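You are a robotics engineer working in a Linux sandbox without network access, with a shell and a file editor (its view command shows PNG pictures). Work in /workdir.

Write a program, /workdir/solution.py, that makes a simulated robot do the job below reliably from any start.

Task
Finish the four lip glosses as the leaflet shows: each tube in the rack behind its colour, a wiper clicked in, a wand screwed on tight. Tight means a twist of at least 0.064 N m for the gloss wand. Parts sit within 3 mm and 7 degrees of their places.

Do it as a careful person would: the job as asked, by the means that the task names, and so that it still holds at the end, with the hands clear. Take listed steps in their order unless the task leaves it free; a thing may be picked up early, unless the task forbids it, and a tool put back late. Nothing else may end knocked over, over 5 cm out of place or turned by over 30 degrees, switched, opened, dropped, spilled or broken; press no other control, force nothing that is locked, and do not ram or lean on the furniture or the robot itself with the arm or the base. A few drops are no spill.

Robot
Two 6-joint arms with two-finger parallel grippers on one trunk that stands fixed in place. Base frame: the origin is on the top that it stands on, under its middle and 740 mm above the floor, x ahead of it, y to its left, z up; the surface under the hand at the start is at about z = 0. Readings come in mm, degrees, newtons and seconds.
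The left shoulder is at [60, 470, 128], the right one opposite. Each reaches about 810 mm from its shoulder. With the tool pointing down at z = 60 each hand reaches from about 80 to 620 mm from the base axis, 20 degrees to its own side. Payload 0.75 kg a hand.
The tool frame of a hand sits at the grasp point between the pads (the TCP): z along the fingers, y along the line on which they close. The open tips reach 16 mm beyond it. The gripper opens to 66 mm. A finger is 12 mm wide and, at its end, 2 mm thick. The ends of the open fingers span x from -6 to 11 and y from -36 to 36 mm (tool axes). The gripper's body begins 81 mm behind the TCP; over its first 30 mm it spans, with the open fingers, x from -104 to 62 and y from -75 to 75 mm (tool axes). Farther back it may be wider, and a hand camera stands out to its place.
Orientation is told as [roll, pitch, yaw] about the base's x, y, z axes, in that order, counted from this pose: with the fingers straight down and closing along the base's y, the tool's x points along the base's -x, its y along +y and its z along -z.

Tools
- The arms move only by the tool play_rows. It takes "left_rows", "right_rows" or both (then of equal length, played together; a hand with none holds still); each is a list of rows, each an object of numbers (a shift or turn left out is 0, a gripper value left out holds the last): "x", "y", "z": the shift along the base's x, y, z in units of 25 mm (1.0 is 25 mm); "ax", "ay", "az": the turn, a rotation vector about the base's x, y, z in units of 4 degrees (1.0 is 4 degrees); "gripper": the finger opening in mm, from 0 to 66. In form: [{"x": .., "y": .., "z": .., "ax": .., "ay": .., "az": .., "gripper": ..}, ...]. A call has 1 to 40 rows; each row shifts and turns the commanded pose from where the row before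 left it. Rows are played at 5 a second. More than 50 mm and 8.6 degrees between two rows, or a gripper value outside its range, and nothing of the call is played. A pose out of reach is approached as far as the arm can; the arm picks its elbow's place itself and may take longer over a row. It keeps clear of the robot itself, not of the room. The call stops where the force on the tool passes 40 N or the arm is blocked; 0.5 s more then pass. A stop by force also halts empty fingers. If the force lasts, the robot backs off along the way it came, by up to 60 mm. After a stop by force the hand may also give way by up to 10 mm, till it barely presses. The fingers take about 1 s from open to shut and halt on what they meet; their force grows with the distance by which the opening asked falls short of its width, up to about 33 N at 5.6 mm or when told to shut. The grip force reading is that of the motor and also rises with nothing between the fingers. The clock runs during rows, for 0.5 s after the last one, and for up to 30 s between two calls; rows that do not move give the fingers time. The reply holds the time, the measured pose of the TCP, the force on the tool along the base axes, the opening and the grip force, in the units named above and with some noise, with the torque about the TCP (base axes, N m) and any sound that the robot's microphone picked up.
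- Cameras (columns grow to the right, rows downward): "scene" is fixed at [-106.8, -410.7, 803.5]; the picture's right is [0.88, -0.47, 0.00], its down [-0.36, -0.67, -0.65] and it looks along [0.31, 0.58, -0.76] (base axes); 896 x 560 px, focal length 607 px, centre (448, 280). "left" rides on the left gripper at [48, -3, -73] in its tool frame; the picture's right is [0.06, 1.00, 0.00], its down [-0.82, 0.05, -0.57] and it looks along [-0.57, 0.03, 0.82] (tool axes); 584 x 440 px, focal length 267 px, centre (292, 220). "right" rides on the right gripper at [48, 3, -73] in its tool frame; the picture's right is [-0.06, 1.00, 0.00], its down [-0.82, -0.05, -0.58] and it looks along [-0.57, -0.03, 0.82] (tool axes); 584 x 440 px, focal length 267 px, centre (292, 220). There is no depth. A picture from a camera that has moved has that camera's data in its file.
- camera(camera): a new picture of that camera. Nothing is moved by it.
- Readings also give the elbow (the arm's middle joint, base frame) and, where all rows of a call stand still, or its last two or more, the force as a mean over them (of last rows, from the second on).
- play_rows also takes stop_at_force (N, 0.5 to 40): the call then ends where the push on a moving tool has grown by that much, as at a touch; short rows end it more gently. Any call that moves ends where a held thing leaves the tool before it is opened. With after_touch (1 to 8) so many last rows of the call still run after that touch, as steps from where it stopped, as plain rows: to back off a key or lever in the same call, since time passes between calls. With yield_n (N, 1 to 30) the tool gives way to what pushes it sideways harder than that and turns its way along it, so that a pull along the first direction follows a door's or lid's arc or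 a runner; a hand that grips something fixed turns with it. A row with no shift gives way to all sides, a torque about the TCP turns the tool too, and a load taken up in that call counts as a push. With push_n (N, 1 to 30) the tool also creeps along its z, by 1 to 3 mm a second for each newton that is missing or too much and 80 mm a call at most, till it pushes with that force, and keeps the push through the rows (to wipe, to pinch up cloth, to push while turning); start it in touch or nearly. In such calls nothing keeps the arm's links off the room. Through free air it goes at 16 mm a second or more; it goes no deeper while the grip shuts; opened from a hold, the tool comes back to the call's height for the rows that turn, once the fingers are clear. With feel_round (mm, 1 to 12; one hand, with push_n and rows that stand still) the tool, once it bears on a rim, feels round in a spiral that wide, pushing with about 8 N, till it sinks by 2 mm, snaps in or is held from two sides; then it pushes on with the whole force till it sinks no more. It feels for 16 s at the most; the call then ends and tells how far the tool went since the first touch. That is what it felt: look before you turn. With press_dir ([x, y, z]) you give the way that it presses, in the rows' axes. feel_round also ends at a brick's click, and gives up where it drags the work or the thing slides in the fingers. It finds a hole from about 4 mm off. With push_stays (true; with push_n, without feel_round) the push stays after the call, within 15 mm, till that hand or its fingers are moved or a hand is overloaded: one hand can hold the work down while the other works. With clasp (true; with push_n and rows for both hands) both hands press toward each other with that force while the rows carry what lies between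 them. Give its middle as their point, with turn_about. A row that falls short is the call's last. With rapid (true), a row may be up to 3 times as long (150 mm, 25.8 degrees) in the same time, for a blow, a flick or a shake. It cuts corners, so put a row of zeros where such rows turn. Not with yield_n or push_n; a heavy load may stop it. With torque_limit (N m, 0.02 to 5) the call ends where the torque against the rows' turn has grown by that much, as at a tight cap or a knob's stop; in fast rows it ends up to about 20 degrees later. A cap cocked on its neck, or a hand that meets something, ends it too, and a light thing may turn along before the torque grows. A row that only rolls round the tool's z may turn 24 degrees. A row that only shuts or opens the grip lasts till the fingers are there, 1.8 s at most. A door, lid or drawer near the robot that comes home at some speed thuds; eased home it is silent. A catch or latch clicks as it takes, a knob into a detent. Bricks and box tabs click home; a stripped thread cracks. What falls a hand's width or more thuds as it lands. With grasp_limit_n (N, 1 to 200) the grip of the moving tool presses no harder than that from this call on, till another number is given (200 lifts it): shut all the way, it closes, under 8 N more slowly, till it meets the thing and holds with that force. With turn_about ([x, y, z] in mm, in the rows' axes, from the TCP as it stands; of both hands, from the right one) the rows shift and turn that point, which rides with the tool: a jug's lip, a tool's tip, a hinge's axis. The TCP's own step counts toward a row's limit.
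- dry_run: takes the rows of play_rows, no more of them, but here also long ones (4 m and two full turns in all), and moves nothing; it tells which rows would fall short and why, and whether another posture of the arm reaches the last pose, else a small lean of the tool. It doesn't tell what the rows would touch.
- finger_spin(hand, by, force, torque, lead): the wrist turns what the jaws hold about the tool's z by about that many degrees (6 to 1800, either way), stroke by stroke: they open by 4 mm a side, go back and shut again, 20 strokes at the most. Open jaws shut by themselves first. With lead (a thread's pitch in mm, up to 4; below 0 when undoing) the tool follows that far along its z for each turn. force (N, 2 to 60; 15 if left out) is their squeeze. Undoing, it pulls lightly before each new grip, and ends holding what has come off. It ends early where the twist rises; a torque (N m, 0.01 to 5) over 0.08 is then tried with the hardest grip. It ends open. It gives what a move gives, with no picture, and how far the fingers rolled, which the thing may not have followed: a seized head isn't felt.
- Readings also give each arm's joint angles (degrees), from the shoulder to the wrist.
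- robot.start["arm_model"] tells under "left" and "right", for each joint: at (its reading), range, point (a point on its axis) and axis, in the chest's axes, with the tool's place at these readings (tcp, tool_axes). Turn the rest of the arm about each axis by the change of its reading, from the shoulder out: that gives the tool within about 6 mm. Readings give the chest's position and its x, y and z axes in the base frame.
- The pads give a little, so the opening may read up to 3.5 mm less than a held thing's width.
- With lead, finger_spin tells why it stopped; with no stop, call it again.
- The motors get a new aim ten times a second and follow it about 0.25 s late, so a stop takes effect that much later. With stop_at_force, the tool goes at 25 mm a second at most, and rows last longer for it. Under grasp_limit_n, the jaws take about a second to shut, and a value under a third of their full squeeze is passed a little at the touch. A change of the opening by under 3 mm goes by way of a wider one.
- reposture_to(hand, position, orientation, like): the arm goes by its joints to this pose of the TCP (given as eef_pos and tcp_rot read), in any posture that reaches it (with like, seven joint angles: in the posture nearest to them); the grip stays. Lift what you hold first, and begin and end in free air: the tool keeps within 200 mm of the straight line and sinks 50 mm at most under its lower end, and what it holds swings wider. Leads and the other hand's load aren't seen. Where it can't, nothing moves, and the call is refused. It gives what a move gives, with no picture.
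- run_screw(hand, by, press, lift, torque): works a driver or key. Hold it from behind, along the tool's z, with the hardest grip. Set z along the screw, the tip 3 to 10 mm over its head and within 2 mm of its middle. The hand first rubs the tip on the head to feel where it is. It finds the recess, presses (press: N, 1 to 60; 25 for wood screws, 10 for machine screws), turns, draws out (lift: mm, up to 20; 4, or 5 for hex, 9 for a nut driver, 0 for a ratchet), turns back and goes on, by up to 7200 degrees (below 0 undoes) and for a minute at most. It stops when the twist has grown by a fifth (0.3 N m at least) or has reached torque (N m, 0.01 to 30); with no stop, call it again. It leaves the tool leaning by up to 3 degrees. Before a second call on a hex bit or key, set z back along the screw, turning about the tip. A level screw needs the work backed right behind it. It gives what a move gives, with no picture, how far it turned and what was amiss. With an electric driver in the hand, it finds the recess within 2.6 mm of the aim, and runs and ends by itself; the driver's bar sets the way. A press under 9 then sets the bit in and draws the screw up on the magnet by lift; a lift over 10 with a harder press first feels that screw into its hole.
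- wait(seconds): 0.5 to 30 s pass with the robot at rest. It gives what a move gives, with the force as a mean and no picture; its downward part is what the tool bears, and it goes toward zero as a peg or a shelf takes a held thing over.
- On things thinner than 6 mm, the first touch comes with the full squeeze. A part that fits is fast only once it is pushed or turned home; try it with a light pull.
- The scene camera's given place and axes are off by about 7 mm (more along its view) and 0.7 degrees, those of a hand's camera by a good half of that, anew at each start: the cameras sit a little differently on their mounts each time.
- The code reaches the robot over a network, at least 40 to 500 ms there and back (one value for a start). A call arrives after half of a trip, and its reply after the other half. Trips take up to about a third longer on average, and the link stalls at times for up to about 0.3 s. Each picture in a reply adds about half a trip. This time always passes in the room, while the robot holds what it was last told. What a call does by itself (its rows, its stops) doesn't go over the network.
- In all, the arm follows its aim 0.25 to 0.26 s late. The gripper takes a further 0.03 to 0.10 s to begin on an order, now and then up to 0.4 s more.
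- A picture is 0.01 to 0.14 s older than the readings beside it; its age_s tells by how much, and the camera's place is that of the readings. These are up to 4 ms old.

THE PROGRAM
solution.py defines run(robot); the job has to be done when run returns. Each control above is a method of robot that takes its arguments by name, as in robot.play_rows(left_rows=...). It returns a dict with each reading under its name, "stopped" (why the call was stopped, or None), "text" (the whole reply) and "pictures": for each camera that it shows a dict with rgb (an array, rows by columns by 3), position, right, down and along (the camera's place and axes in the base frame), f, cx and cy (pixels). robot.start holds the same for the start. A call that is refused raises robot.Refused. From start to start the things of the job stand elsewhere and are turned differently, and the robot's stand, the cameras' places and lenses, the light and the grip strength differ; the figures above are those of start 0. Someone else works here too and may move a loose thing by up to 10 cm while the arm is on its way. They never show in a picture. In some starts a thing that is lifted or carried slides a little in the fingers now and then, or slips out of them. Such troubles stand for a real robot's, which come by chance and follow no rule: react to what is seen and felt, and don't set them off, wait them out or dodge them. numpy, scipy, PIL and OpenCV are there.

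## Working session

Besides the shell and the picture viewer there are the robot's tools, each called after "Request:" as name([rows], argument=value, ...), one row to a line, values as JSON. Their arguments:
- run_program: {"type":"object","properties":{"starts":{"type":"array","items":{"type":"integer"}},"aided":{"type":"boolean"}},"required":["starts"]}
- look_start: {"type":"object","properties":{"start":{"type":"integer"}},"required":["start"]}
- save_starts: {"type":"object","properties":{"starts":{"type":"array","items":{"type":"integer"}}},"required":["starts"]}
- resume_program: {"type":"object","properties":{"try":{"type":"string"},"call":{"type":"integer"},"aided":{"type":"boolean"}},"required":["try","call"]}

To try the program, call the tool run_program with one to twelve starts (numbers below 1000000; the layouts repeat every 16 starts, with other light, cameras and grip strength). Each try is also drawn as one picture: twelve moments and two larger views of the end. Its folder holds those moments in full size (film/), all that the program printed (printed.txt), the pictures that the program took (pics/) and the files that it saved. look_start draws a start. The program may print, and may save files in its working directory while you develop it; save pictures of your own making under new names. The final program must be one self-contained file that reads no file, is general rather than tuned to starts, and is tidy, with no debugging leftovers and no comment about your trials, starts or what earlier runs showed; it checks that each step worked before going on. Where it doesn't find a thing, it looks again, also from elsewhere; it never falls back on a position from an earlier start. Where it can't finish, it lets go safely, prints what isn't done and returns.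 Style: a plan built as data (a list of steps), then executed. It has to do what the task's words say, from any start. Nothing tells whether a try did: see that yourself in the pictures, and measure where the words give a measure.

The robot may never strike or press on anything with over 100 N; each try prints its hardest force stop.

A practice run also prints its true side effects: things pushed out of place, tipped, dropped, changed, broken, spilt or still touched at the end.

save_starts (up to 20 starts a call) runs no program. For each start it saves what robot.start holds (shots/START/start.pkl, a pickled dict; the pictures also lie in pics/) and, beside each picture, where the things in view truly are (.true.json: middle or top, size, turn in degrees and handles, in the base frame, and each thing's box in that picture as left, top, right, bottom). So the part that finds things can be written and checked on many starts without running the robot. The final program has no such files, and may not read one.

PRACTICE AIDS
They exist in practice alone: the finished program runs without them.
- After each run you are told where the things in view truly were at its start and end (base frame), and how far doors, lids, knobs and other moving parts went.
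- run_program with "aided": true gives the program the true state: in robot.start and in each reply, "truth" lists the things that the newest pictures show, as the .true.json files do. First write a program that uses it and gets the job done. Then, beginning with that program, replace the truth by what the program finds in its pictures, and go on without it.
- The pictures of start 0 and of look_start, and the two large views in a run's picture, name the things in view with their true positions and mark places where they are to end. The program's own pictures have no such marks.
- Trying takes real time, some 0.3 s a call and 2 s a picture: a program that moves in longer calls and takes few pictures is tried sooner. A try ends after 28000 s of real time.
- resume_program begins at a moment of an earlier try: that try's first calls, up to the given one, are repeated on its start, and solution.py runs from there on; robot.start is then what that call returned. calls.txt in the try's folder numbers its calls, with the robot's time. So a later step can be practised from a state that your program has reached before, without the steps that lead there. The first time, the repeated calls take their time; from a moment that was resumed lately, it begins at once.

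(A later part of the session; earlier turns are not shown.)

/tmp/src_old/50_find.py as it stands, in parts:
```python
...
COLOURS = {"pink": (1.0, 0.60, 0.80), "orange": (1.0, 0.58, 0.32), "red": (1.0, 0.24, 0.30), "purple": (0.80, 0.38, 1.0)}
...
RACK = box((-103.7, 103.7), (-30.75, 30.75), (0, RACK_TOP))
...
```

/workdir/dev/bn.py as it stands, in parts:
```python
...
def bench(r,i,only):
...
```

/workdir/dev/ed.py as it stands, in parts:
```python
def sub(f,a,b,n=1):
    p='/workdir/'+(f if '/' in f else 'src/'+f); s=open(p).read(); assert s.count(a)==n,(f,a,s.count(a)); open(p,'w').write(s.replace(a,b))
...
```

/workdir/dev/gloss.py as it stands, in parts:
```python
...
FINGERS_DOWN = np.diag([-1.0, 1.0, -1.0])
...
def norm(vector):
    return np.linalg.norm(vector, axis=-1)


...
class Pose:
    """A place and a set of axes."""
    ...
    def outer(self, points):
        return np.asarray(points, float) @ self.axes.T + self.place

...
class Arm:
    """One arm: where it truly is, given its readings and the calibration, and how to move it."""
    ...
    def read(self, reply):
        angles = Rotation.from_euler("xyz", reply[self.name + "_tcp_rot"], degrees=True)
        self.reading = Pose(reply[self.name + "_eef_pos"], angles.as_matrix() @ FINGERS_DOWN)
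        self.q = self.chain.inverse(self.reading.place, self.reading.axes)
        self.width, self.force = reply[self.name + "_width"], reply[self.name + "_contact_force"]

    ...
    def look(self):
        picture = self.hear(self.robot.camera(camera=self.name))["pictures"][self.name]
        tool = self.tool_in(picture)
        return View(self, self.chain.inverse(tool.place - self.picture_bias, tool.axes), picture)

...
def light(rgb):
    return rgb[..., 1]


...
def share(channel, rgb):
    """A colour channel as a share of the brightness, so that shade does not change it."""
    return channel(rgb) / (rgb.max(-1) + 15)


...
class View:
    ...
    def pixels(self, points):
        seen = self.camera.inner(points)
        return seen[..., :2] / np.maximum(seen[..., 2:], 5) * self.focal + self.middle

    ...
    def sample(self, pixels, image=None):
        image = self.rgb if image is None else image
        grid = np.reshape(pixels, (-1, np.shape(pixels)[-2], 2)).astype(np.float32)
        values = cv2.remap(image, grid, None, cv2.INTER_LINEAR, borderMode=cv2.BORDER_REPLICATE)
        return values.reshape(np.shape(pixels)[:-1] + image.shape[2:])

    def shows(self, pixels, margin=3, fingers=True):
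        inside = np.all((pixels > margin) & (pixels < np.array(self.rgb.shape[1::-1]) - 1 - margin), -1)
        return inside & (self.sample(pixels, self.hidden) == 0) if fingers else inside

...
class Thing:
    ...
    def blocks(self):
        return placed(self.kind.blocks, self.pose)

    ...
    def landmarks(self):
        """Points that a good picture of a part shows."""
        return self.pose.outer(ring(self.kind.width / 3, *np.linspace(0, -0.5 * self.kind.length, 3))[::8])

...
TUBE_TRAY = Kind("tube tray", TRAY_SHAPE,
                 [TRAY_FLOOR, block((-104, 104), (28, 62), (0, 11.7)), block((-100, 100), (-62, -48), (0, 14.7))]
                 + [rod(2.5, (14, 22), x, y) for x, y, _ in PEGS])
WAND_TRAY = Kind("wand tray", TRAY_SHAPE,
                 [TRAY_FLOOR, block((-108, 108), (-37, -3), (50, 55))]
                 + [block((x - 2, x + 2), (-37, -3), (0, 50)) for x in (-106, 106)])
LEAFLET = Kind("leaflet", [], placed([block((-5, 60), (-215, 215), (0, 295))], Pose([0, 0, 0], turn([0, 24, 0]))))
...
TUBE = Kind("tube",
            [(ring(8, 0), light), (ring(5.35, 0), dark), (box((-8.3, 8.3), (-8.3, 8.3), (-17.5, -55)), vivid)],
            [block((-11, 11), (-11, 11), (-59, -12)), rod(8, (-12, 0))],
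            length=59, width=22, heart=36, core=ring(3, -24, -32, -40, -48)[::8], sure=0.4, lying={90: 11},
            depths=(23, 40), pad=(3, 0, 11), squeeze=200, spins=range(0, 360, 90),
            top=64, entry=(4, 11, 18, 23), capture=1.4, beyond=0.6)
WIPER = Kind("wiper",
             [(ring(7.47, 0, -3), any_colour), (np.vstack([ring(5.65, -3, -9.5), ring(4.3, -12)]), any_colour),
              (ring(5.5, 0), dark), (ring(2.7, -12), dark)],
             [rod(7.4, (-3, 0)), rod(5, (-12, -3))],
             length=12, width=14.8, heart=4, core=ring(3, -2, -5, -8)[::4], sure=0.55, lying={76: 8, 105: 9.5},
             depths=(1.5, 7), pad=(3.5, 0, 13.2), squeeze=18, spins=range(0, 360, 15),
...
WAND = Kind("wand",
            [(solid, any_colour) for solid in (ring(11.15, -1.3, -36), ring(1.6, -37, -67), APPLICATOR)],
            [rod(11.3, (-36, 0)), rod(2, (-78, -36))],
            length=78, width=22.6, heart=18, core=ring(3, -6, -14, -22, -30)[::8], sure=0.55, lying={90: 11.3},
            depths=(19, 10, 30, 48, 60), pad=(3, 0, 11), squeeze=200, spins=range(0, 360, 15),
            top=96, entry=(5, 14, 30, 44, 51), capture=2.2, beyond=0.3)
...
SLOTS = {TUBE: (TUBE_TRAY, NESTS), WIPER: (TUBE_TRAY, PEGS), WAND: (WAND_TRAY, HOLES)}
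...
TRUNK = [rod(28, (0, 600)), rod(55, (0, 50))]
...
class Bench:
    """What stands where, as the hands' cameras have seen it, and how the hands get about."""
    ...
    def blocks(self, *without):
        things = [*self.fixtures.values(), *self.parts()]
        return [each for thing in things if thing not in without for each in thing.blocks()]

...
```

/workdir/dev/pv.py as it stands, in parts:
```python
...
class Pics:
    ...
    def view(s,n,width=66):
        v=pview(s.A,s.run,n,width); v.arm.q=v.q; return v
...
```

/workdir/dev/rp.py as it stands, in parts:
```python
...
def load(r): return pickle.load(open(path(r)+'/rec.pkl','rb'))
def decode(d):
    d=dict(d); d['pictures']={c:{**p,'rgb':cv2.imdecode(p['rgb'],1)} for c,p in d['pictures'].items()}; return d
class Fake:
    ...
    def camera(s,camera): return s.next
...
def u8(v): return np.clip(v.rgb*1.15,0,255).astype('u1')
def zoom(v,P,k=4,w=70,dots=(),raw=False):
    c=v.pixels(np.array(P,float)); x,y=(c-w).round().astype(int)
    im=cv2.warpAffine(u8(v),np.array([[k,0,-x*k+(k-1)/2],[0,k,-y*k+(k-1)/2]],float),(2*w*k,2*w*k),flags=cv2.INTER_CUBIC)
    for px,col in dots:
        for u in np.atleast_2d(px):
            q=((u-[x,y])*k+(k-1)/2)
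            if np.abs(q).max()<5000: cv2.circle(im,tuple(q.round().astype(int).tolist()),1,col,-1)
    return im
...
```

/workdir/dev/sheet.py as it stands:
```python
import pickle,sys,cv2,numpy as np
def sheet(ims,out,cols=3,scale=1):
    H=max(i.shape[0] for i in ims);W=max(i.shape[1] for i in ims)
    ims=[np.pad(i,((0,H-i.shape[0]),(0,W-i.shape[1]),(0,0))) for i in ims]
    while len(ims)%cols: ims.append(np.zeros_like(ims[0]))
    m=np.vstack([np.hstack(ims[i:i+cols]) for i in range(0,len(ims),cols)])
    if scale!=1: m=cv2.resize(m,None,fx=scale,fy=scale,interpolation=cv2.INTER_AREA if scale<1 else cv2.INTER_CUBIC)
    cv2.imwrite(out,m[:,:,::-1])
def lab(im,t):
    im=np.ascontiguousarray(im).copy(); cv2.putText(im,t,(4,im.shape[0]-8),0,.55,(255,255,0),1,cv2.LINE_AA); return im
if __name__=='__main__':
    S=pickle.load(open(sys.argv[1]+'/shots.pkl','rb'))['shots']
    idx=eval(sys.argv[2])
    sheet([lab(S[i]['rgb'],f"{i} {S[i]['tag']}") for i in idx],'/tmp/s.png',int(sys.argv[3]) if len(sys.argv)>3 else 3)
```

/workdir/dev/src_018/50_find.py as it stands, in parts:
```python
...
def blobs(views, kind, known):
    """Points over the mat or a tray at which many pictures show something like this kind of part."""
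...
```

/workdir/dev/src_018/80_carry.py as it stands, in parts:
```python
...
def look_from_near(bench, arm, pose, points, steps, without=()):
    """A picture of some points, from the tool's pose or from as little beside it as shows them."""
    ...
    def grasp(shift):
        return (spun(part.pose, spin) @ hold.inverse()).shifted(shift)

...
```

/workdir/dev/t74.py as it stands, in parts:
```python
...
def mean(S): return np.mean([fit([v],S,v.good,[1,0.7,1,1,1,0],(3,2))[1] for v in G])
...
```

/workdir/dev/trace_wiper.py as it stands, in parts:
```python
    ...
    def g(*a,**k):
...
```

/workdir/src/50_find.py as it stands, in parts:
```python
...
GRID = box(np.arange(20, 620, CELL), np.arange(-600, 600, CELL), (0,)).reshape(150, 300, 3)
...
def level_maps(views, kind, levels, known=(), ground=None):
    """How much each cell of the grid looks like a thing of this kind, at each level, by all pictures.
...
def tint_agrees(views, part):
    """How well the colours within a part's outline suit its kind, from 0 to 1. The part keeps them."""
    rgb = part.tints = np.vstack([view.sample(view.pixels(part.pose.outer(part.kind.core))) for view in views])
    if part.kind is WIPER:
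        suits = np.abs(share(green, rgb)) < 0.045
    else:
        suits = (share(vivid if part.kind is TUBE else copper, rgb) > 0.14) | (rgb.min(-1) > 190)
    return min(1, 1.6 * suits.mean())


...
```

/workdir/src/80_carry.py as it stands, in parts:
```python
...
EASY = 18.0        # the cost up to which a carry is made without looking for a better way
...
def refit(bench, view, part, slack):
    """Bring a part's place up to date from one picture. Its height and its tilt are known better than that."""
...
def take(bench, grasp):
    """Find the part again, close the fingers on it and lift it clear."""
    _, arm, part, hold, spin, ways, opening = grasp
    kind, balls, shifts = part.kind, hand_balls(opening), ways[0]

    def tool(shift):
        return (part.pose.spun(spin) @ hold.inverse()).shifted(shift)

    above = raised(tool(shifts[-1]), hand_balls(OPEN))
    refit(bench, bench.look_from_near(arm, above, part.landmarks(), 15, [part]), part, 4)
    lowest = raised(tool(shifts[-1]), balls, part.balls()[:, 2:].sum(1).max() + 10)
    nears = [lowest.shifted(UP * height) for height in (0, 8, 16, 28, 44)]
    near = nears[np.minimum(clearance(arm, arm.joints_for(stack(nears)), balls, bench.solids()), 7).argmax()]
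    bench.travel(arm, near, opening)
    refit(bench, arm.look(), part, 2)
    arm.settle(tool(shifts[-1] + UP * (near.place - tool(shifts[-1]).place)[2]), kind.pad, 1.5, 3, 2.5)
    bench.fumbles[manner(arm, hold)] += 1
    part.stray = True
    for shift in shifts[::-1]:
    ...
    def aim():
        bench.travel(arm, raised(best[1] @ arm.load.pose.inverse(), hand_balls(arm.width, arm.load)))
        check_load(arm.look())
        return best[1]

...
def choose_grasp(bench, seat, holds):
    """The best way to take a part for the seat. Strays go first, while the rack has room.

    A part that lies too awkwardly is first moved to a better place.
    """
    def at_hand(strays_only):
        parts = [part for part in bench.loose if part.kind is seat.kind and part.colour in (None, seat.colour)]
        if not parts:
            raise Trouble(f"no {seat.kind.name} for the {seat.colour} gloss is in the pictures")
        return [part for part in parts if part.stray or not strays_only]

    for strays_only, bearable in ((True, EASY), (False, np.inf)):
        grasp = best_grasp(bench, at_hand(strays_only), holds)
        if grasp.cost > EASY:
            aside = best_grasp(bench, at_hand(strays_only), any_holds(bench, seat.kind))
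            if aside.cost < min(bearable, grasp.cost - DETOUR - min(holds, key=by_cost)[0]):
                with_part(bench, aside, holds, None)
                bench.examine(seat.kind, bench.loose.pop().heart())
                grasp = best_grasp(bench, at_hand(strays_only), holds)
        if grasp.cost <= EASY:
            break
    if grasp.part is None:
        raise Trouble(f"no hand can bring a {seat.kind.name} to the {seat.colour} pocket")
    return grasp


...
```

```bash
cd /workdir; cp dev/solution_027_final.py solution.py; grep -v "^                " runs/032_start172/trace.txt | cut -c1-210
```

```text
   2      0 survey  0
  54    882   match_stray -> [<wiper  [321.5 162.9  13.5] ax[-0.31  0.95  0.03] err[ 63.3 120.2 -48.7] tilt0> 0.09]
  54    882   match_stray -> [<wiper  [313.1 179.6   8.6] ax[ 0.02 -0.67 -0.74] err[ 53.  146.6 -48.9] tilt0> 0.00]
  54    882   match_stray -> [<wiper  [329.2 259.4   8.2] ax[-0.55 -0.1  -0.83] err[-130.5  152.     4.2] tilt135> 0.00]
  54    882     match -> view8 <wiper  [229.6 190.9  10.3] ax[0.95 0.1  0.28] err[-36.1 153.3 -53.4] tilt0> 0.50
  54    882     match -> view8 <wiper  [229.3 192.5  10.1] ax[0.88 0.35 0.31] err[-35.9 153.4 -53.7] tilt0> 0.52
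  54    882     match -> view8 <wiper  [228.4 195.    9.8] ax[0.45 0.89 0.09] err[-34.3 152.6 -52.8] tilt0> 0.51
  54    882     match -> view8 <wiper  [220.4 200.6  12.8] ax[-0.29  0.87  0.39] err[-37.8 158.4 -51.6] tilt0> 0.23
  54    882     match -> view8 <wiper  [221.9 194.6  11.4] ax[-0.37  0.88  0.31] err[-35.9 152.4 -52.4] tilt0> 0.15
  54    882     match -> view8 <wiper  [217.2 197.3  12.7] ax[-0.66  0.72  0.23] err[-38.8 156.  -50.6] tilt0> 0.20
  54    882     match -> view8 <wiper  [222.8 189.8  10.1] ax[-0.95 -0.06  0.3 ] err[-31.5 153.1 -53.7] tilt0> 0.17
  54    882     match -> view8 <wiper  [220.3 191.7  11.5] ax[-0.87 -0.4   0.28] err[-34.5 157.1 -52.2] tilt0> 0.24
  54    882     match -> view8 <wiper  [216.9 189.8  13.7] ax[-0.36 -0.91  0.21] err[-40.9 158.2 -49.6] tilt0> 0.14
  54    882     match -> view8 <wiper  [222.4 193.9  12. ] ax[-0.15 -0.94  0.29] err[-36.7 162.6 -51.7] tilt0> 0.19
  54    882     match -> view8 <wiper  [229.1 187.4   9.8] ax[ 0.74 -0.67  0.1 ] err[-35.3 154.4 -52.8] tilt0> 0.51
  54    882     match -> view8 <wiper  [229.5 191.3  10.7] ax[ 0.94 -0.16  0.3 ] err[-36.1 155.2 -53.1] tilt0> 0.53
  54    882     match -> view8 <wiper  [229.6 191.9  11.3] ax[0.92 0.13 0.37] err[-35.9 154.1 -52.9] tilt0> 0.50
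  54    882     match -> view8 <wiper  [227.6 192.6  12.8] ax[0.61 0.51 0.6 ] err[-36.  152.6 -52.8] tilt0> 0.40
  54    882     match -> view8 <wiper  [224.4 194.3  12.8] ax[0.02 0.77 0.64] err[-35.7 152.7 -53. ] tilt0> 0.38
  54    882     match -> view8 <wiper  [224.6 196.9  12.2] ax[-0.34  0.52  0.78] err[-33.4 156.8 -54.5] tilt0> 0.39
  54    882     match -> view8 <wiper  [217.6 193.5  13.7] ax[-0.44  0.17  0.88] err[-39.7 155.5 -53.6] tilt0> 0.39
  54    882     match -> view8 <wiper  [220.9 190.3  13.8] ax[-0.36 -0.52  0.78] err[-36.9 156.4 -52.8] tilt0> 0.20
  54    882     match -> view8 <wiper  [224.6 193.6  13. ] ax[ 0.11 -0.84  0.53] err[-36.1 161.6 -52.1] tilt0> 0.41
  54    882     match -> view8 <wiper  [227.6 191.5  13.4] ax[ 0.38 -0.43  0.82] err[-34.7 157.  -53.5] tilt0> 0.43
  54    882     match -> view8 <wiper  [225.1 194.2   8.9] ax[ 0.89  0.02 -0.46] err[-40.3 157.1 -50.4] tilt0> 0.52
  54    882     match -> view8 <wiper  [222.9 198.7   9.6] ax[ 0.66  0.34 -0.67] err[-41.  159.6 -48.4] tilt0> 0.28
  54    882     match -> view8 <wiper  [229.6 200.9   5.8] ax[-0.05  0.58 -0.82] err[-30.1 160.4 -51.3] tilt0> 0.35
  54    882     match -> view8 <wiper  [225.  194.3   7.3] ax[-0.55  0.42 -0.72] err[-31.7 154.8 -50.4] tilt0> 0.51
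  54    882     match -> view8 <wiper  [223.9 191.1   7.4] ax[-0.67  0.07 -0.74] err[-32.1 153.7 -50.2] tilt0> 0.35
  54    882     match -> view8 <wiper  [223.4 191.    7. ] ax[-0.52 -0.46 -0.72] err[-33.4 156.7 -50.7] tilt0> 0.43
  54    882     match -> view8 <wiper  [221.3 185.3   8.4] ax[-0.17 -0.68 -0.72] err[-37.7 152.4 -49.3] tilt0> 0.37
  54    882     match -> view8 <wiper  [223.3 191.4   9. ] ax[ 0.59 -0.5  -0.64] err[-40.2 157.3 -49.2] tilt0> 0.00
  54    882     match -> view8 <wiper  [226.  195.6  13.8] ax[-0.09  0.3   0.95] err[-33.4 156.8 -53.9] tilt0> 0.51
  54    882     match -> view8 <wiper  [220.3 192.6   7.5] ax[-0.18 -0.01 -0.98] err[-38.7 155.6 -48.6] tilt0> 0.61
  54    882     match -> view8 <wiper  [224.3 190.9   6.7] ax[-0.46 -0.51 -0.73] err[-32.9 157.  -50.9] tilt0> 0.53
  54    882     match -> view8 <wiper  [219.3 184.7   8.8] ax[-0.17 -0.66 -0.74] err[-39.7 151.7 -48.8] tilt0> 0.57
  54    882     match -> view8 <wiper  [220.7 189.1  10. ] ax[ 0.54 -0.48 -0.69] err[-42.6 155.  -47.9] tilt0> 0.26
  54    882     match -> view8 <wiper  [226.1 194.7  13.6] ax[-0.12  0.25  0.96] err[-33.2 156.2 -54.2] tilt0> 0.47
  54    882     match -> view8 <wiper  [218.4 192.5   7.9] ax[-0.29 -0.04 -0.96] err[-39.9 155.7 -48.4] tilt0> 0.69
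  54    882     match -> view8 <wiper  [224.4 190.9   6.5] ax[-0.44 -0.53 -0.73] err[-33.  157.1 -51.1] tilt0> 0.50
  54    882   match_stray -> [<wiper  [224.3 190.9   9.5] ax[-0.46 -0.51 -0.73] err[-32.9 157.  -48.2] tilt0> 0.00]
  54    882   match_stray -> [<wiper  [321.7 144.8  30.7] ax[ 0.25 -0.14  0.96] err[ 60.2 108.6 -37. ] tilt0> 0.00]
  54    882   match_stray -> [<wiper  [322.7 302.4  12.6] ax[-0.44 -0.85  0.3 ] err[-137.6  199.5    1.8] tilt135> 0.00]
  54    882   match_stray -> [<wiper  [283.7  94.2  26.7] ax[-0.66  0.64 -0.4 ] err[ 27.6  53.3 -32.9] tilt0> 0.24]
  54    882   match_stray -> [<wiper  [246.2  48.6  32.7] ax[-0.44 -0.89  0.09] err[-11.1  17.  -29.9] tilt0> 0.31]
  54    882   match_stray -> [<wiper  [174.5 -51.4  31. ] ax[ 0.81 -0.53 -0.26] err[-17.3 -12.2 -29.4] tilt0> 0.19]
  54    882   match_stray -> [<wiper  [212.   21.6  34.6] ax[-0.72  0.64  0.27] err[ -7.7  16.8 -29. ] tilt0> 0.29]
  54    882   match_stray -> [<wiper  [240.9 -21.2  32.8] ax[-0.65  0.61 -0.47] err[ 20.8 -25.9 -26.4] tilt0> 0.18]
  54    882   match_stray -> [<wiper  [292.8  17.9  34.4] ax[ 0.71 -0.7  -0.02] err[ 28.6 -14.9 -27.5] tilt0> 0.22]
  54    882   examine  wiper [293.4  75.6  59.3]
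  61    925     match_stray -> [<wiper  [293.8  76.1  63.1] ax[-0.11 -0.15  0.98] err[34.5 40.  -4.8] tilt0> 0.26]
  61    925   examine -> 3 views, last loose <wand  [ 287.5 -154.2   90.8] ax[0. 0. 1.] err[-2.5  1.8 -0.2] tilt0>
  61    925 survey -> 
  61    925 mount  wiper purple
  61    925   choose_grasp RAISED Trouble('no wiper for the purple gloss is in the pictures')
  61    925 mount RAISED Trouble('no wiper for the purple gloss is in the pictures')
  61    925 survey  1
  94    998   match_stray -> [<wiper  [291.  104.7  34.5] ax[-0.71  0.7   0.05] err[ 35.3  63.5 -27.8] tilt0> 0.44]
  94    998   match_stray -> [<wiper  [223.8 194.2   8.1] ax[-0.47 -0.21 -0.86] err[-33.3 158.4 -48.7] tilt0> 0.00]
  94    998   match_stray -> [<wiper  [221.  251.    7.7] ax[-0.46 -0.09 -0.88] err[-36.3 214.5 -49. ] tilt0> 0.00]
  94    998   match_stray -> [<wiper  [312.2 120.5  58.3] ax[-0.08 -0.02 -1.  ] err[52.6 83.6  2.3] tilt0> 0.00]
  94    998   match_stray -> [<wiper  [331.4 205.9   8.7] ax[-0.59 -0.16 -0.79] err[-128.1   98.9    4.4] tilt135> 0.00]
  94    998   match_stray -> [<wiper  [316.6 368.6  12.3] ax[-0.93 -0.37  0.01] err[-140.9  262.8    3.3] tilt135> 0.00]
  94    998   examine  wiper [293.9 101.9  34.3]
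 102   1031     match_stray -> [<wiper  [293.1 103.1  34.9] ax[-0.65  0.66  0.38] err[ 37.   62.2 -29.4] tilt0> 0.29]
 102   1031   examine -> 3 views, last loose <wand  [ 287.4 -154.5   89.9] ax[0. 0. 1.] err[-2.6  1.5 -1.1] tilt0>
 102   1031   match_stray -> [<wiper  [164.3 -47.4  26.7] ax[-0.65 -0.58 -0.48] err[-18.7  -7.9 -32.4] tilt0> 0.27]
 102   1031   match_stray -> [<wiper  [246.5  59.8  34.2] ax[-0.72  0.69 -0.01] err[ -9.1  18.6 -27.7] tilt0> 0.49]
 102   1031   match_stray -> [<wiper  [284.3  81.6  32.7] ax[ 0.65 -0.75  0.09] err[ 20.3  49.1 -29.8] tilt0> 0.31]
 102   1031   match_stray -> [<wiper  [217.9  12.4  30.5] ax[ 0.73 -0.66 -0.19] err[-10.4  15.4 -30.3] tilt0> 0.39]
 102   1031   match_stray -> [<wiper  [179.4 -46.3  48. ] ax[0.78 0.6  0.2 ] err[-12.3 -13.8 -15.2] tilt0> 0.40]
 102   1031   match_stray -> [<wiper  [181.5 -24.9  30.7] ax[ 0.71 -0.68 -0.18] err[ -9.8  15.2 -30.3] tilt0> 0.39]
 102   1031   examine  wiper [249.4  57.   34.3]
 108   1060     match_stray -> [<wiper  [244.6  60.   34.1] ax[-0.73  0.67 -0.16] err[-11.  19. -27.] tilt0> 0.36]
 108   1060   examine -> 3 views, last loose <wand  [ 287.4 -154.5   89.9] ax[0. 0. 1.] err[-2.6  1.5 -1.1] tilt0>
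 108   1060   examine  wiper [176.3 -48.7  47.2]
 115   1079     match_stray -> [<wiper  [177.2 -45.1  48.1] ax[0.02 0.98 0.19] err[ -9.9 -15.  -15.1] tilt0> 0.08]
 115   1079   examine -> 3 views, last loose <wand  [ 287.4 -154.5   89.9] ax[0. 0. 1.] err[-2.6  1.5 -1.1] tilt0>
 115   1079   examine  wiper [178.6 -22.1  31.4]
 122   1101     match_stray -> [<wiper  [181.3 -24.3  30.4] ax[ 0.7  -0.68 -0.21] err[ -9.9  15.8 -30.3] tilt0> 0.43]
 122   1101   examine -> 3 views, last loose <wand  [ 287.4 -154.5   89.9] ax[0. 0. 1.] err[-2.6  1.5 -1.1] tilt0>
 122   1101   examine  wiper [215.   15.1  31.3]
 129   1120     match_stray -> [<wiper  [210.6  19.8  34.6] ax[-0.71  0.66  0.25] err[ -9.1  14.9 -28.9] tilt0> 0.39]
 129   1120     match_stray -> [<wiper  [238.3  48.   34.6] ax[-0.68  0.68  0.27] err[-17.6   6.9 -29. ] tilt0> 0.39]
 129   1120   examine -> 3 views, last loose <wand  [ 287.4 -154.5   89.9] ax[0. 0. 1.] err[-2.6  1.5 -1.1] tilt0>
 129   1120 survey -> 
 129   1120 mount  wiper purple
 129   1120   choose_grasp RAISED Trouble('no wiper for the purple gloss is in the pictures')
 129   1120 mount RAISED Trouble('no wiper for the purple gloss is in the pictures')
 129   1120 survey  2
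 162   1196   match_stray -> [<wiper  [298.7 101.2  59. ] ax[-0.63 -0.75  0.2 ] err[42.5 68.7 -4.2] tilt0> 0.23]
 162   1196   match_stray -> [<wiper  [223.6 193.9   8.3] ax[-0.48 -0.24 -0.84] err[-33.5 158.3 -48.6] tilt0> 0.00]
 162   1196   match_stray -> [<wiper  [456.8 108.2   6. ] ax[-0.82 -0.37 -0.43] err[-1.3  2.4 -0.4] tilt135> 0.77]
 162   1196   match_stray -> [<wiper  [219.3 244.8   9.8] ax[-0.59 -0.43 -0.68] err[-37.2 210.4 -48.1] tilt0> 0.00]
 162   1196   match_stray -> [<wiper  [328.5 262.4   8.6] ax[-0.57 -0.18 -0.8 ] err[-131.1  155.5    4.4] tilt135> 0.00]
 162   1196   match_stray -> [<wiper  [217.6 304.1   8. ] ax[-0.5  -0.13 -0.86] err[-39.4 267.8 -48.9] tilt0> 0.00]
 162   1196   examine  wiper [460.1 109.7   7.8]
 169   1223     match_stray -> [<wiper  [463.7 109.7   4.7] ax[ 0.7  -0.01 -0.71] err[-3.5  1.7 -0. ] tilt135> 0.81]
 169   1223   examine -> 3 views, last loose <wiper  [463.7 109.7   4.7] ax[ 0.7  -0.01 -0.71] err[-3.5  1.7 -0. ] tilt135>
 169   1223 survey -> 
 169   1223 mount  wiper purple
 169   1223     take  cost 35.4 left <wiper  [463.7 109.7   4.7] ax[ 0.7  -0.01 -0.71] err[-3.5  1.7 -0. ] tilt135> lean 180 spin 0 n13 open 26
 171   1250       match -> view170 <wiper  [461.8 109.9   6.8] ax[ 0.7   0.01 -0.71] err[-5.4  1.8  2.1] tilt135> 0.95
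 173   1253       match -> view172 <wiper  [463.1 109.8   5.7] ax[ 0.7   0.01 -0.71] err[-4.1  1.8  0.9] tilt135> 0.76
 174   1254       settle -> [ 0.6  0.3 -0.8  0.2 -0.2 -0.4]
 176   1257       settle -> [ 0.2 -0.1  0.1 -0.  -0.2  0.2]
 177   1259       grip -> (0, 18): 9.2
 180   1266     let_go  left
 181   1267       grip -> (0, 18): 9.2
 181   1267       set_down  left
 183   1272         check_load -> P[ 3.1  0.1 20.3][-0.02  0.    1.  ]
 188   1281           settle -> [-0.1  0.3  0.1  0.  -0.   0.2]
 191   1285         let_in -> True off [ 0.1  1.1 -0.2]
 192   1287         grip -> (24.8,): 24.9
 193   1290       release -> <wiper  [ 99.7 121.5  -0.2] ax[ 0.  0. -1.] err[-3.4 -0.5 -0.2] tilt180>
 193   1290     examine  wiper [ 99.6 121.5   3.8]
 200   1311       match_stray -> [<wiper  [100.3 121.1   0.4] ax[ 0.07 -0.06 -1.  ] err[-3.  -0.6  0.4] tilt180> 0.79]
 200   1311     examine -> 3 views, last loose <wiper  [100.3 121.1   0.4] ax[ 0.07 -0.06 -1.  ] err[-3.  -0.6  0.4] tilt180>
 200   1311   choose_grasp RAISED Trouble('no hand can bring a wiper to the purple pocket')
 200   1311 mount RAISED Trouble('no hand can bring a wiper to the purple pocket')
 200   1311 survey  3
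 252   1446   examine  wiper [100.1 121.3   4.4]
 259   1471     match_stray -> [<wiper  [ 99.5 121.    0.3] ax[-0.03 -0.05 -1.  ] err[-3.3 -0.7  0.3] tilt180> 0.87]
 259   1471   examine -> 3 views, last loose <wiper  [ 99.5 121.    0.3] ax[-0.03 -0.05 -1.  ] err[-3.3 -0.7  0.3] tilt180>
 259   1471 survey -> 
 259   1471 mount  wiper purple
 259   1471     take  cost 11.1 left <wiper  [ 99.5 121.    0.3] ax[-0.03 -0.05 -1.  ] err[-3.3 -0.7  0.3] tilt180> lean -135 spin 180 n11 open 26
 261   1477       match -> view260 <wiper  [ 95.5 117.    0.3] ax[-0.03 -0.05 -1.  ] err[-7.3 -4.7  0.3] tilt180> 0.00
 261   1477     take RAISED Trouble('the wiper is not where it was seen')
 261   1477   choose_grasp RAISED Trouble('the wiper is not where it was seen')
 261   1477 mount RAISED Trouble('the wiper is not where it was seen')
 261   1477 survey  4
 294   1552   examine  wiper [ 99.6 121.2   4.3]
 302   1582     match_stray -> [<wiper  [ 99.9 121.1   0.2] ax[ 0.   -0.04 -1.  ] err[-3.1 -0.7  0.2] tilt180> 0.84]
 302   1582   examine -> 3 views, last loose <wiper  [ 99.9 121.1   0.2] ax[ 0.   -0.04 -1.  ] err[-3.1 -0.7  0.2] tilt180>
 302   1582 survey -> 
 302   1582 mount  wiper purple
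 302   1582     take  cost 9.9 right <wiper  [ 99.9 121.1   0.2] ax[ 0.   -0.04 -1.  ] err[-3.1 -0.7  0.2] tilt180> lean -135 spin 240 n11 open 26
 305   1594       match -> view304 <wiper  [100.5 120.   -0. ] ax[ 0.   -0.04 -1.  ] err[-2.5 -1.8 -0. ] tilt180> 0.81
 305   1594     take RAISED Trouble('the wiper is not where it was seen')
 305   1594   choose_grasp RAISED Trouble('the wiper is not where it was seen')
 305   1594 mount RAISED Trouble('the wiper is not where it was seen')
 305   1594 survey  5
 339   1672   examine  wiper [ 99.9 121.2   4.2]
 347   1701     match_stray -> [<wiper  [ 99.7 121.    0.4] ax[ 0.   -0.06 -1.  ] err[-3.3 -0.6  0.4] tilt180> 0.83]
 347   1701   examine -> 3 views, last loose <wiper  [ 99.7 121.    0.4] ax[ 0.   -0.06 -1.  ] err[-3.3 -0.6  0.4] tilt180>
 347   1701 survey -> 
 347   1701 mount  wiper purple
 347   1701     take  cost 9.8 right <wiper  [ 99.7 121.    0.4] ax[ 0.   -0.06 -1.  ] err[-3.3 -0.6  0.4] tilt180> lean -135 spin 240 n11 open 26
 350   1713       match -> view349 <wiper  [100.3 119.8  -0. ] ax[ 0.   -0.06 -1.  ] err[-2.8 -1.9 -0. ] tilt180> 0.79
 352   1716       match -> view351 <wiper  [101.2 118.8  -0.8] ax[ 0.   -0.06 -1.  ] err[-1.8 -2.8 -0.8] tilt180> 0.58
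 352   1716     take RAISED Trouble('the wiper is not where it was seen')
 352   1716   choose_grasp RAISED Trouble('the wiper is not where it was seen')
 352   1716 mount RAISED Trouble('the wiper is not where it was seen')
```

```bash
cd /workdir/dev; cat mp.py; ls ../runs/032_start172/pics | sed -n 1,400p | tr '\n' ' ' | cut -c1-1500; echo; cat rp.py | head -40
```

```text
"""python mp.py run cols scale n,n,n  montage of a run's pictures"""
import sys,glob,cv2,numpy as np
r,cols,k=sys.argv[1],int(sys.argv[2]),float(sys.argv[3]); ims=[]
for n in sys.argv[4].split(','):
    f=glob.glob(f'/workdir/runs/{r}/pics/{int(n):03d}_*.png')[0]
    im=cv2.resize(cv2.imread(f),None,fx=k,fy=k,interpolation=cv2.INTER_AREA if k<1 else cv2.INTER_CUBIC)
    cv2.putText(im,f.split('/')[-1][:-4],(4,14),0,.5,(0,255,255),1); ims.append(im)
while len(ims)%cols: ims.append(0*ims[0])
cv2.imwrite('/tmp/s.png',np.vstack([np.hstack(ims[i:i+cols]) for i in range(0,len(ims),cols)]))
427_left.json 427_left.png 428_left.json 428_left.png 429_right.json 429_right.png 432_left.json 432_left.png 434_left.json 434_left.png 436_left.json 436_left.png 438_left.json 438_left.png 440_left.json 440_left.png 442_left.json 442_left.png 444_left.json 444_left.png 446_left.json 446_left.png 450_right.json 450_right.png 452_right.json 452_right.png 454_right.json 454_right.png 456_right.json 456_right.png 458_right.json 458_right.png 460_right.json 460_right.png 462_right.json 462_right.png 464_right.json 464_right.png 466_right.json 466_right.png 468_right.json 468_right.png 471_right.json 471_right.png 474_right.json 474_right.png 477_left.json 477_left.png 479_left.json 479_left.png 481_left.json 481_left.png 483_left.json 483_left.png 486_left.json 486_left.png 488_left.json 488_left.png 491_left.json 491_left.png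 493_left.json 493_left.png 495_left.json 495_left.png 497_left.json 497_left.png 499_left.json 499_left.png 501_left.json 501_left.png 503_left.json 503_left.png 505_left.json 505_left.png 508_left.json 508_left.png 511_right.json 511_right.png 513_right.json 513_right.png 515_right.json 515_right.png 517_right.json 517_right.png 519_right.json 519_right.png 521_right.json 521_right.png 523_right.json 523_right.png 525_right.json 525_right.png 529_left.json 529_left.png 531_left.json 531_left.png 534_left.json 534_left.png 536_left.json 536_left.png 538_left.json 538_left.png 540_left.json 540_left.png 544_right.json 544_right.png 546_right.json 546_right.

import pickle,glob,sys
import gloss
from gloss import *
from sheet import sheet,lab
np.set_printoptions(precision=2,suppress=True,linewidth=190)
def path(r): return r if '/' in r else '/workdir/runs/'+r
def load(r): return pickle.load(open(path(r)+'/rec.pkl','rb'))
def decode(d):
    d=dict(d); d['pictures']={c:{**p,'rgb':cv2.imdecode(p['rgb'],1)} for c,p in d['pictures'].items()}; return d
class Fake:
    def __init__(s,D): s.start=D['start']; s.next=None
    def camera(s,camera): return s.next
def views(r):
    D=load(r); F=Fake(D); A={h:Arm(F,h) for h in('left','right')}; V=[]; tags={n[0]:n[3] for n in D['notes'] if n[1]=='view'}
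    for i,(name,k,d) in enumerate(D['log']):
        if name=='camera':
            F.next=decode(d); v=A[k['camera']].look(); v.tag=tags.get(i+1,''); v.truth=d.get('truth',[]); v.i=i; V.append(v)
        elif 'left_eef_pos' in d:
            for a in A.values(): a.read(d)
    return A,V,D
def u8(v): return np.clip(v.rgb*1.15,0,255).astype('u1')
def zoom(v,P,k=4,w=70,dots=(),raw=False):
    c=v.pixels(np.array(P,float)); x,y=(c-w).round().astype(int)
    im=cv2.warpAffine(u8(v),np.array([[k,0,-x*k+(k-1)/2],[0,k,-y*k+(k-1)/2]],float),(2*w*k,2*w*k),flags=cv2.INTER_CUBIC)
    for px,col in dots:
        for u in np.atleast_2d(px):
            q=((u-[x,y])*k+(k-1)/2)
            if np.abs(q).max()<5000: cv2.circle(im,tuple(q.round().astype(int).tolist()),1,col,-1)
    return im
def outl(v,shape,pose): return np.vstack([v.pixels(v.outline(pose.outer(s[0]))[0]) for s in shape])
def things(V,name):
    T=[]
    for v in V:
        for t in v.truth:
            if name in t['name'] and not any(norm(np.array(u['centre'])-t['centre'])<8 for u in T): T.append(t)
    return T
def tpose(t): return Pose([t['centre'][0],t['centre'][1],0],about_z(t['yaw']))
```

```bash
cd /workdir/dev; export OMP_NUM_THREADS=1; cat > t94.py <<'EOF'
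from rp import *
D=load('032_start172')
D['start']=dict(D['start']); D['start']['pictures']={k['camera']:decode(d)['pictures'][k['camera']] for n,k,d in D['log'][:2]}
F=Fake(D); A={h:Arm(F,h) for h in('left','right')}; V={}; tags={n[0]:n[4] for n in D['notes'] if n[1]=='view'}
for i,(name,k,d) in enumerate(D['log']):
    if name=='camera' and i>1:
        a=A[k['camera']]; a.errors=tags[i+1]
        F.next=decode(d); v=a.look(); v.truth=d.get('truth',[]); v.i=i; v.raw=F.next['pictures'][k['camera']]['rgb']; V[i]=v
    elif 'left_eef_pos' in d:
        for a in A.values(): a.read(d)
if __name__=='__main__':
    P=Pose([100,121,0.3],FINGERS_DOWN)
    ims=[]
    for i in (260,301,304,349,351):
        v=V[i]; core=v.pixels(P.outer(WIPER.core)); rgb=v.sample(core)
        print(i,v.arm.name,v.camera.place,'share',share(green,rgb).round(2),'light',light(rgb).round())
        ims.append(np.vstack([cv2.resize(u8(v),(400,300)),zoom(v,P.place,5,40,[(core,(255,0,0))])]))
    cv2.imwrite('/tmp/s.png',np.hstack(ims)[...,::-1])
EOF
timeout 300 python t94.py
```

```text
260 left [189.87 121.9  144.28] share [0.09 0.09 0.09 0.09 0.09 0.09 0.1  0.09 0.09 0.09 0.09 0.09 0.09 0.09 0.1  0.09 0.09 0.09 0.09 0.09 0.09 0.09 0.1  0.09] light [166. 165. 167. 165. 166. 164. 165. 165. 165. 165. 167. 165. 166. 164. 165. 164. 165. 165. 167. 165. 166. 164. 165. 164.]
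301 left [-32.49 122.38 177.13] share [0.02 0.03 0.02 0.02 0.03 0.03 0.04 0.02 0.03 0.02 0.02 0.02 0.03 0.02 0.03 0.03 0.03 0.02 0.02 0.03 0.04 0.02 0.03 0.03] light [121. 132. 141. 157. 172. 128. 103. 104. 132. 143. 152. 131.  52. 170. 112. 117. 144. 163. 159.  51.  61. 113. 173. 131.]
304 right [150.77  -5.12 153.88] share [0.06 0.05 0.05 0.06 0.05 0.06 0.05 0.06 0.05 0.04 0.03 0.05 0.06 0.06 0.06 0.06 0.03 0.07 0.07 0.04 0.04 0.05 0.05 0.04] light [ 91. 102.  99.  88.  77.  71.  72.  77. 124. 126. 112. 122.  90.  87.  86.  94. 161.  40.  37. 132. 143.  98. 101. 144.]
349 right [149.94  -5.04 154.99] share [0.05 0.04 0.05 0.05 0.05 0.04 0.04 0.05 0.03 0.03 0.02 0.04 0.05 0.05 0.06 0.05 0.03 0.06 0.06 0.03 0.04 0.05 0.04 0.03] light [112. 122. 115. 106.  90.  81.  82.  94. 148. 151. 144. 135. 107. 100. 103. 116. 187.  54.  48. 186. 157. 113. 121. 167.]
351 right [143.59  41.29  65.41] share [0.06 0.06 0.05 0.04 0.04 0.06 0.05 0.04 0.05 0.03 0.03 0.04 0.05 0.06 0.06 0.05 0.02 0.06 0.06 0.03 0.04 0.05 0.06 0.04] light [ 89.  92.  90.  88.  78.  74.  78.  82. 102. 143. 117.  95.  90.  88.  91.  98. 166.  46.  46. 182. 121.  90.  97. 128.]
```

View /tmp/s.png

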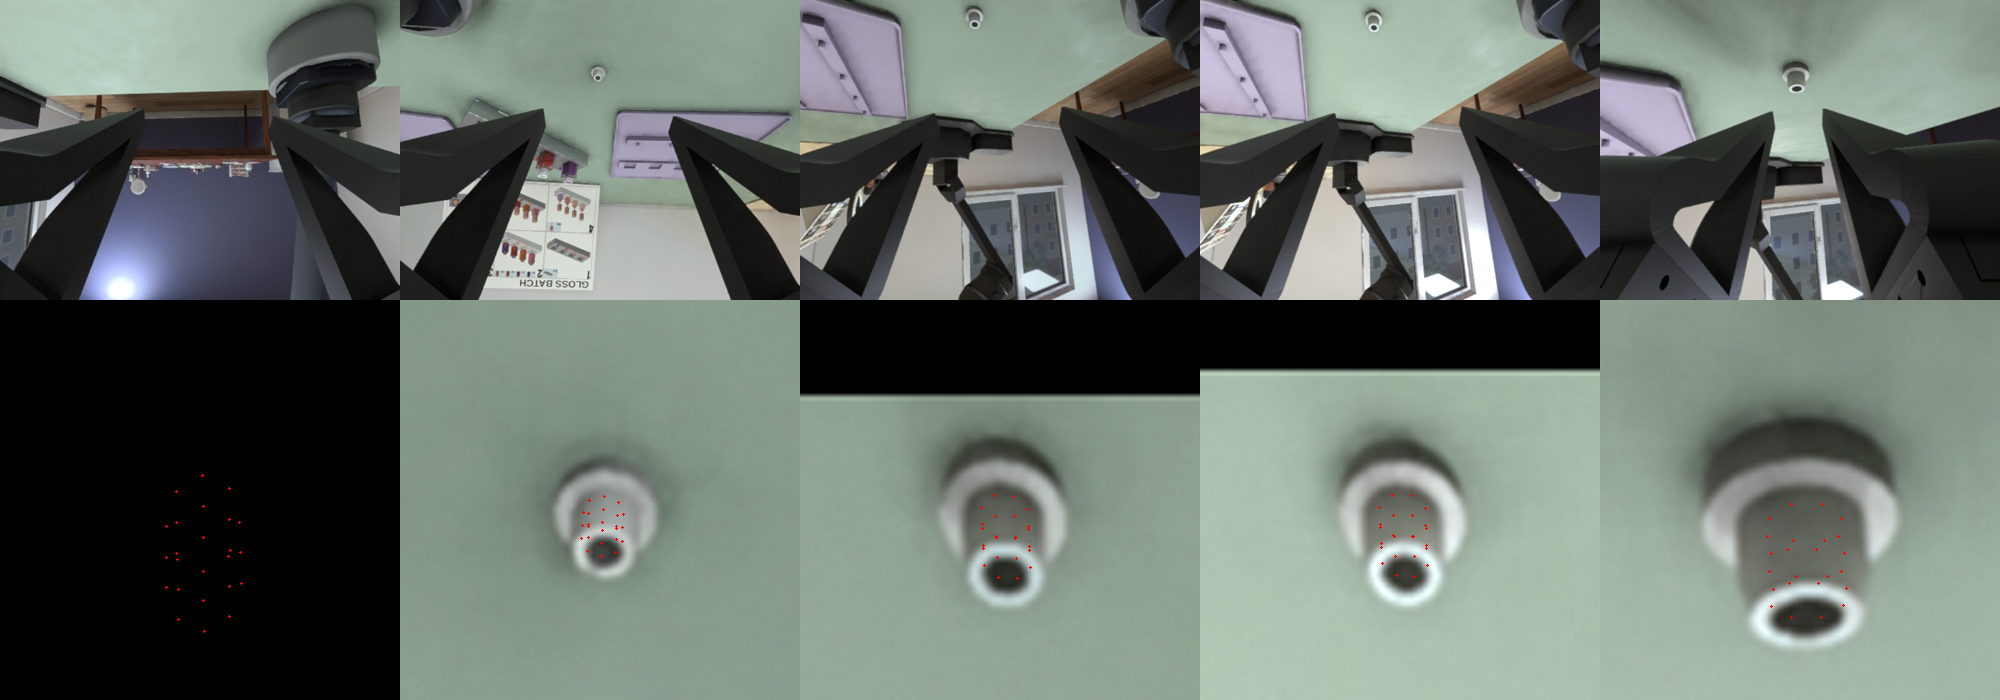

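```bash
cd /workdir/dev; export OMP_NUM_THREADS=1; python - <<'EOF'
from ed import *
sub('50_find.py','''        suits = np.abs(share(green, rgb)) < 0.045
''','''        suits = np.abs(share(green, rgb) - 0.01) < 0.055      # in shade it takes on some of the mat's green
''')
sub('80_carry.py','''    refit(bench, bench.look_from_near(arm, above, part.landmarks(), 15, [part]), part, 4)
''','''    view = bench.look_from_near(arm, above, part.landmarks(), 15, [part])
    if view.shows(view.pixels(part.landmarks())).mean() > 0.3:      # else it shows only from lower down
        refit(bench, view, part, 4)
''')
sub('80_carry.py','''((True, EASY), (False, np.inf)):''','''((True, EASY), (False, np.inf), (False, np.inf)):''')
sub('80_carry.py','''        if grasp.cost <= EASY:
            break
''','''        if grasp.cost < bearable:
            break
''')
EOF
python build.py; cat > t95.py <<'EOF'
from t94 import *
B=Bench(F); B.order=list(COLOURS)
KINDS={k.name:k for k in (TUBE,WIPER,WAND,RACK,TUBE_TRAY,WAND_TRAY,LEAFLET)}
benches=[n for n in D['notes'] if n[1]=='bench']
def setup(j,lo,hi):
    n=benches[j]; B.loose=[]; B.mounted={}
    for a,e in zip(A.values(),n[3]): a.errors=e
    for name,col,stray,p,ax in n[2]:
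        t=Thing(KINDS[name],Pose(p,ax),col)
        if t.kind not in SLOTS: B.fixtures[t.kind]=t
        elif col: B.mounted[t.kind,col]=t
        elif not stray: B.loose.append(t)
    views=[v for i,v in V.items() if lo<=i<hi]
    for v in views: v.aim()
    return views
if __name__=='__main__':
  ims=[]
  for j,(lo,hi) in enumerate(((2,54),(61,94),(129,162))):
    views=setup(j,lo,hi); P=np.array([461,109,7.])
    trays=B.fixtures[TUBE_TRAY],B.fixtures[WAND_TRAY]; known=TRUNK+B.blocks(*trays)+trays[1].blocks()[1:]
    g0=cv2.medianBlur((np.abs(level_maps(views,TUBE_TRAY,[3])[0])>0.5).astype(np.uint8),3); g=cv2.morphologyEx(g0,cv2.MORPH_CLOSE,np.ones((21,21)))
    levels=np.r_[7:38:5,57:73:5]; votes=level_maps(views,WIPER,levels,known,g)
    near=norm(GRID[...,:2]-P[:2])<12
    print(j,len(views),'vote',votes[0][near].max(),'x ground',(votes[0]*g)[near].max(),'ground',g[near].mean(),'seen by',sum(v.shows(v.pixels(P[None]))[0] for v in views))
    print([(b.round(),'%.2f'%(votes*g)[:,norm(GRID[...,:2]-b[:2])<8].max()) for b in B.blobs(views,WIPER)])
    im=np.dstack([np.clip(votes.max(0)*400,0,255),g*70,g0*90]).astype('u1'); ims.append(cv2.resize(im[::-1,::-1],None,fx=3,fy=3,interpolation=0)[...,::-1])
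  cv2.imwrite('/tmp/s.png',np.vstack(ims))
EOF
timeout 300 python t95.py
```

```text
2033 lines
0 24 vote 0.16600539 x ground 0.16600539 ground 0.9285714285714286 seen by 12
[(array([322., 157.,  15.]), '0.44'), (array([312., 181.,   8.]), '0.36'), (array([332., 256.,  11.]), '0.34'), (array([224., 193.,  11.]), '0.31'), (array([321., 138.,  36.]), '0.38'), (array([328., 307.,  11.]), '0.28')]
1 16 vote 0.16263476 x ground 0.16263476 ground 0.9285714285714286 seen by 8
[(array([305., 108.,  71.]), '0.40'), (array([225., 193.,  14.]), '0.28'), (array([223., 246.,  17.]), '0.25'), (array([317., 124.,  57.]), '0.24'), (array([334., 204.,  13.]), '0.23'), (array([324., 367.,  14.]), '0.21')]
2 16 vote 0.2770286 x ground 0.2770286 ground 0.9285714285714286 seen by 6
[(array([311., 104.,  71.]), '0.35'), (array([224., 194.,  13.]), '0.29'), (array([457., 111.,  10.]), '0.28'), (array([222., 247.,  15.]), '0.26'), (array([332., 260.,  12.]), '0.25'), (array([219., 301.,  13.]), '0.24')]
```

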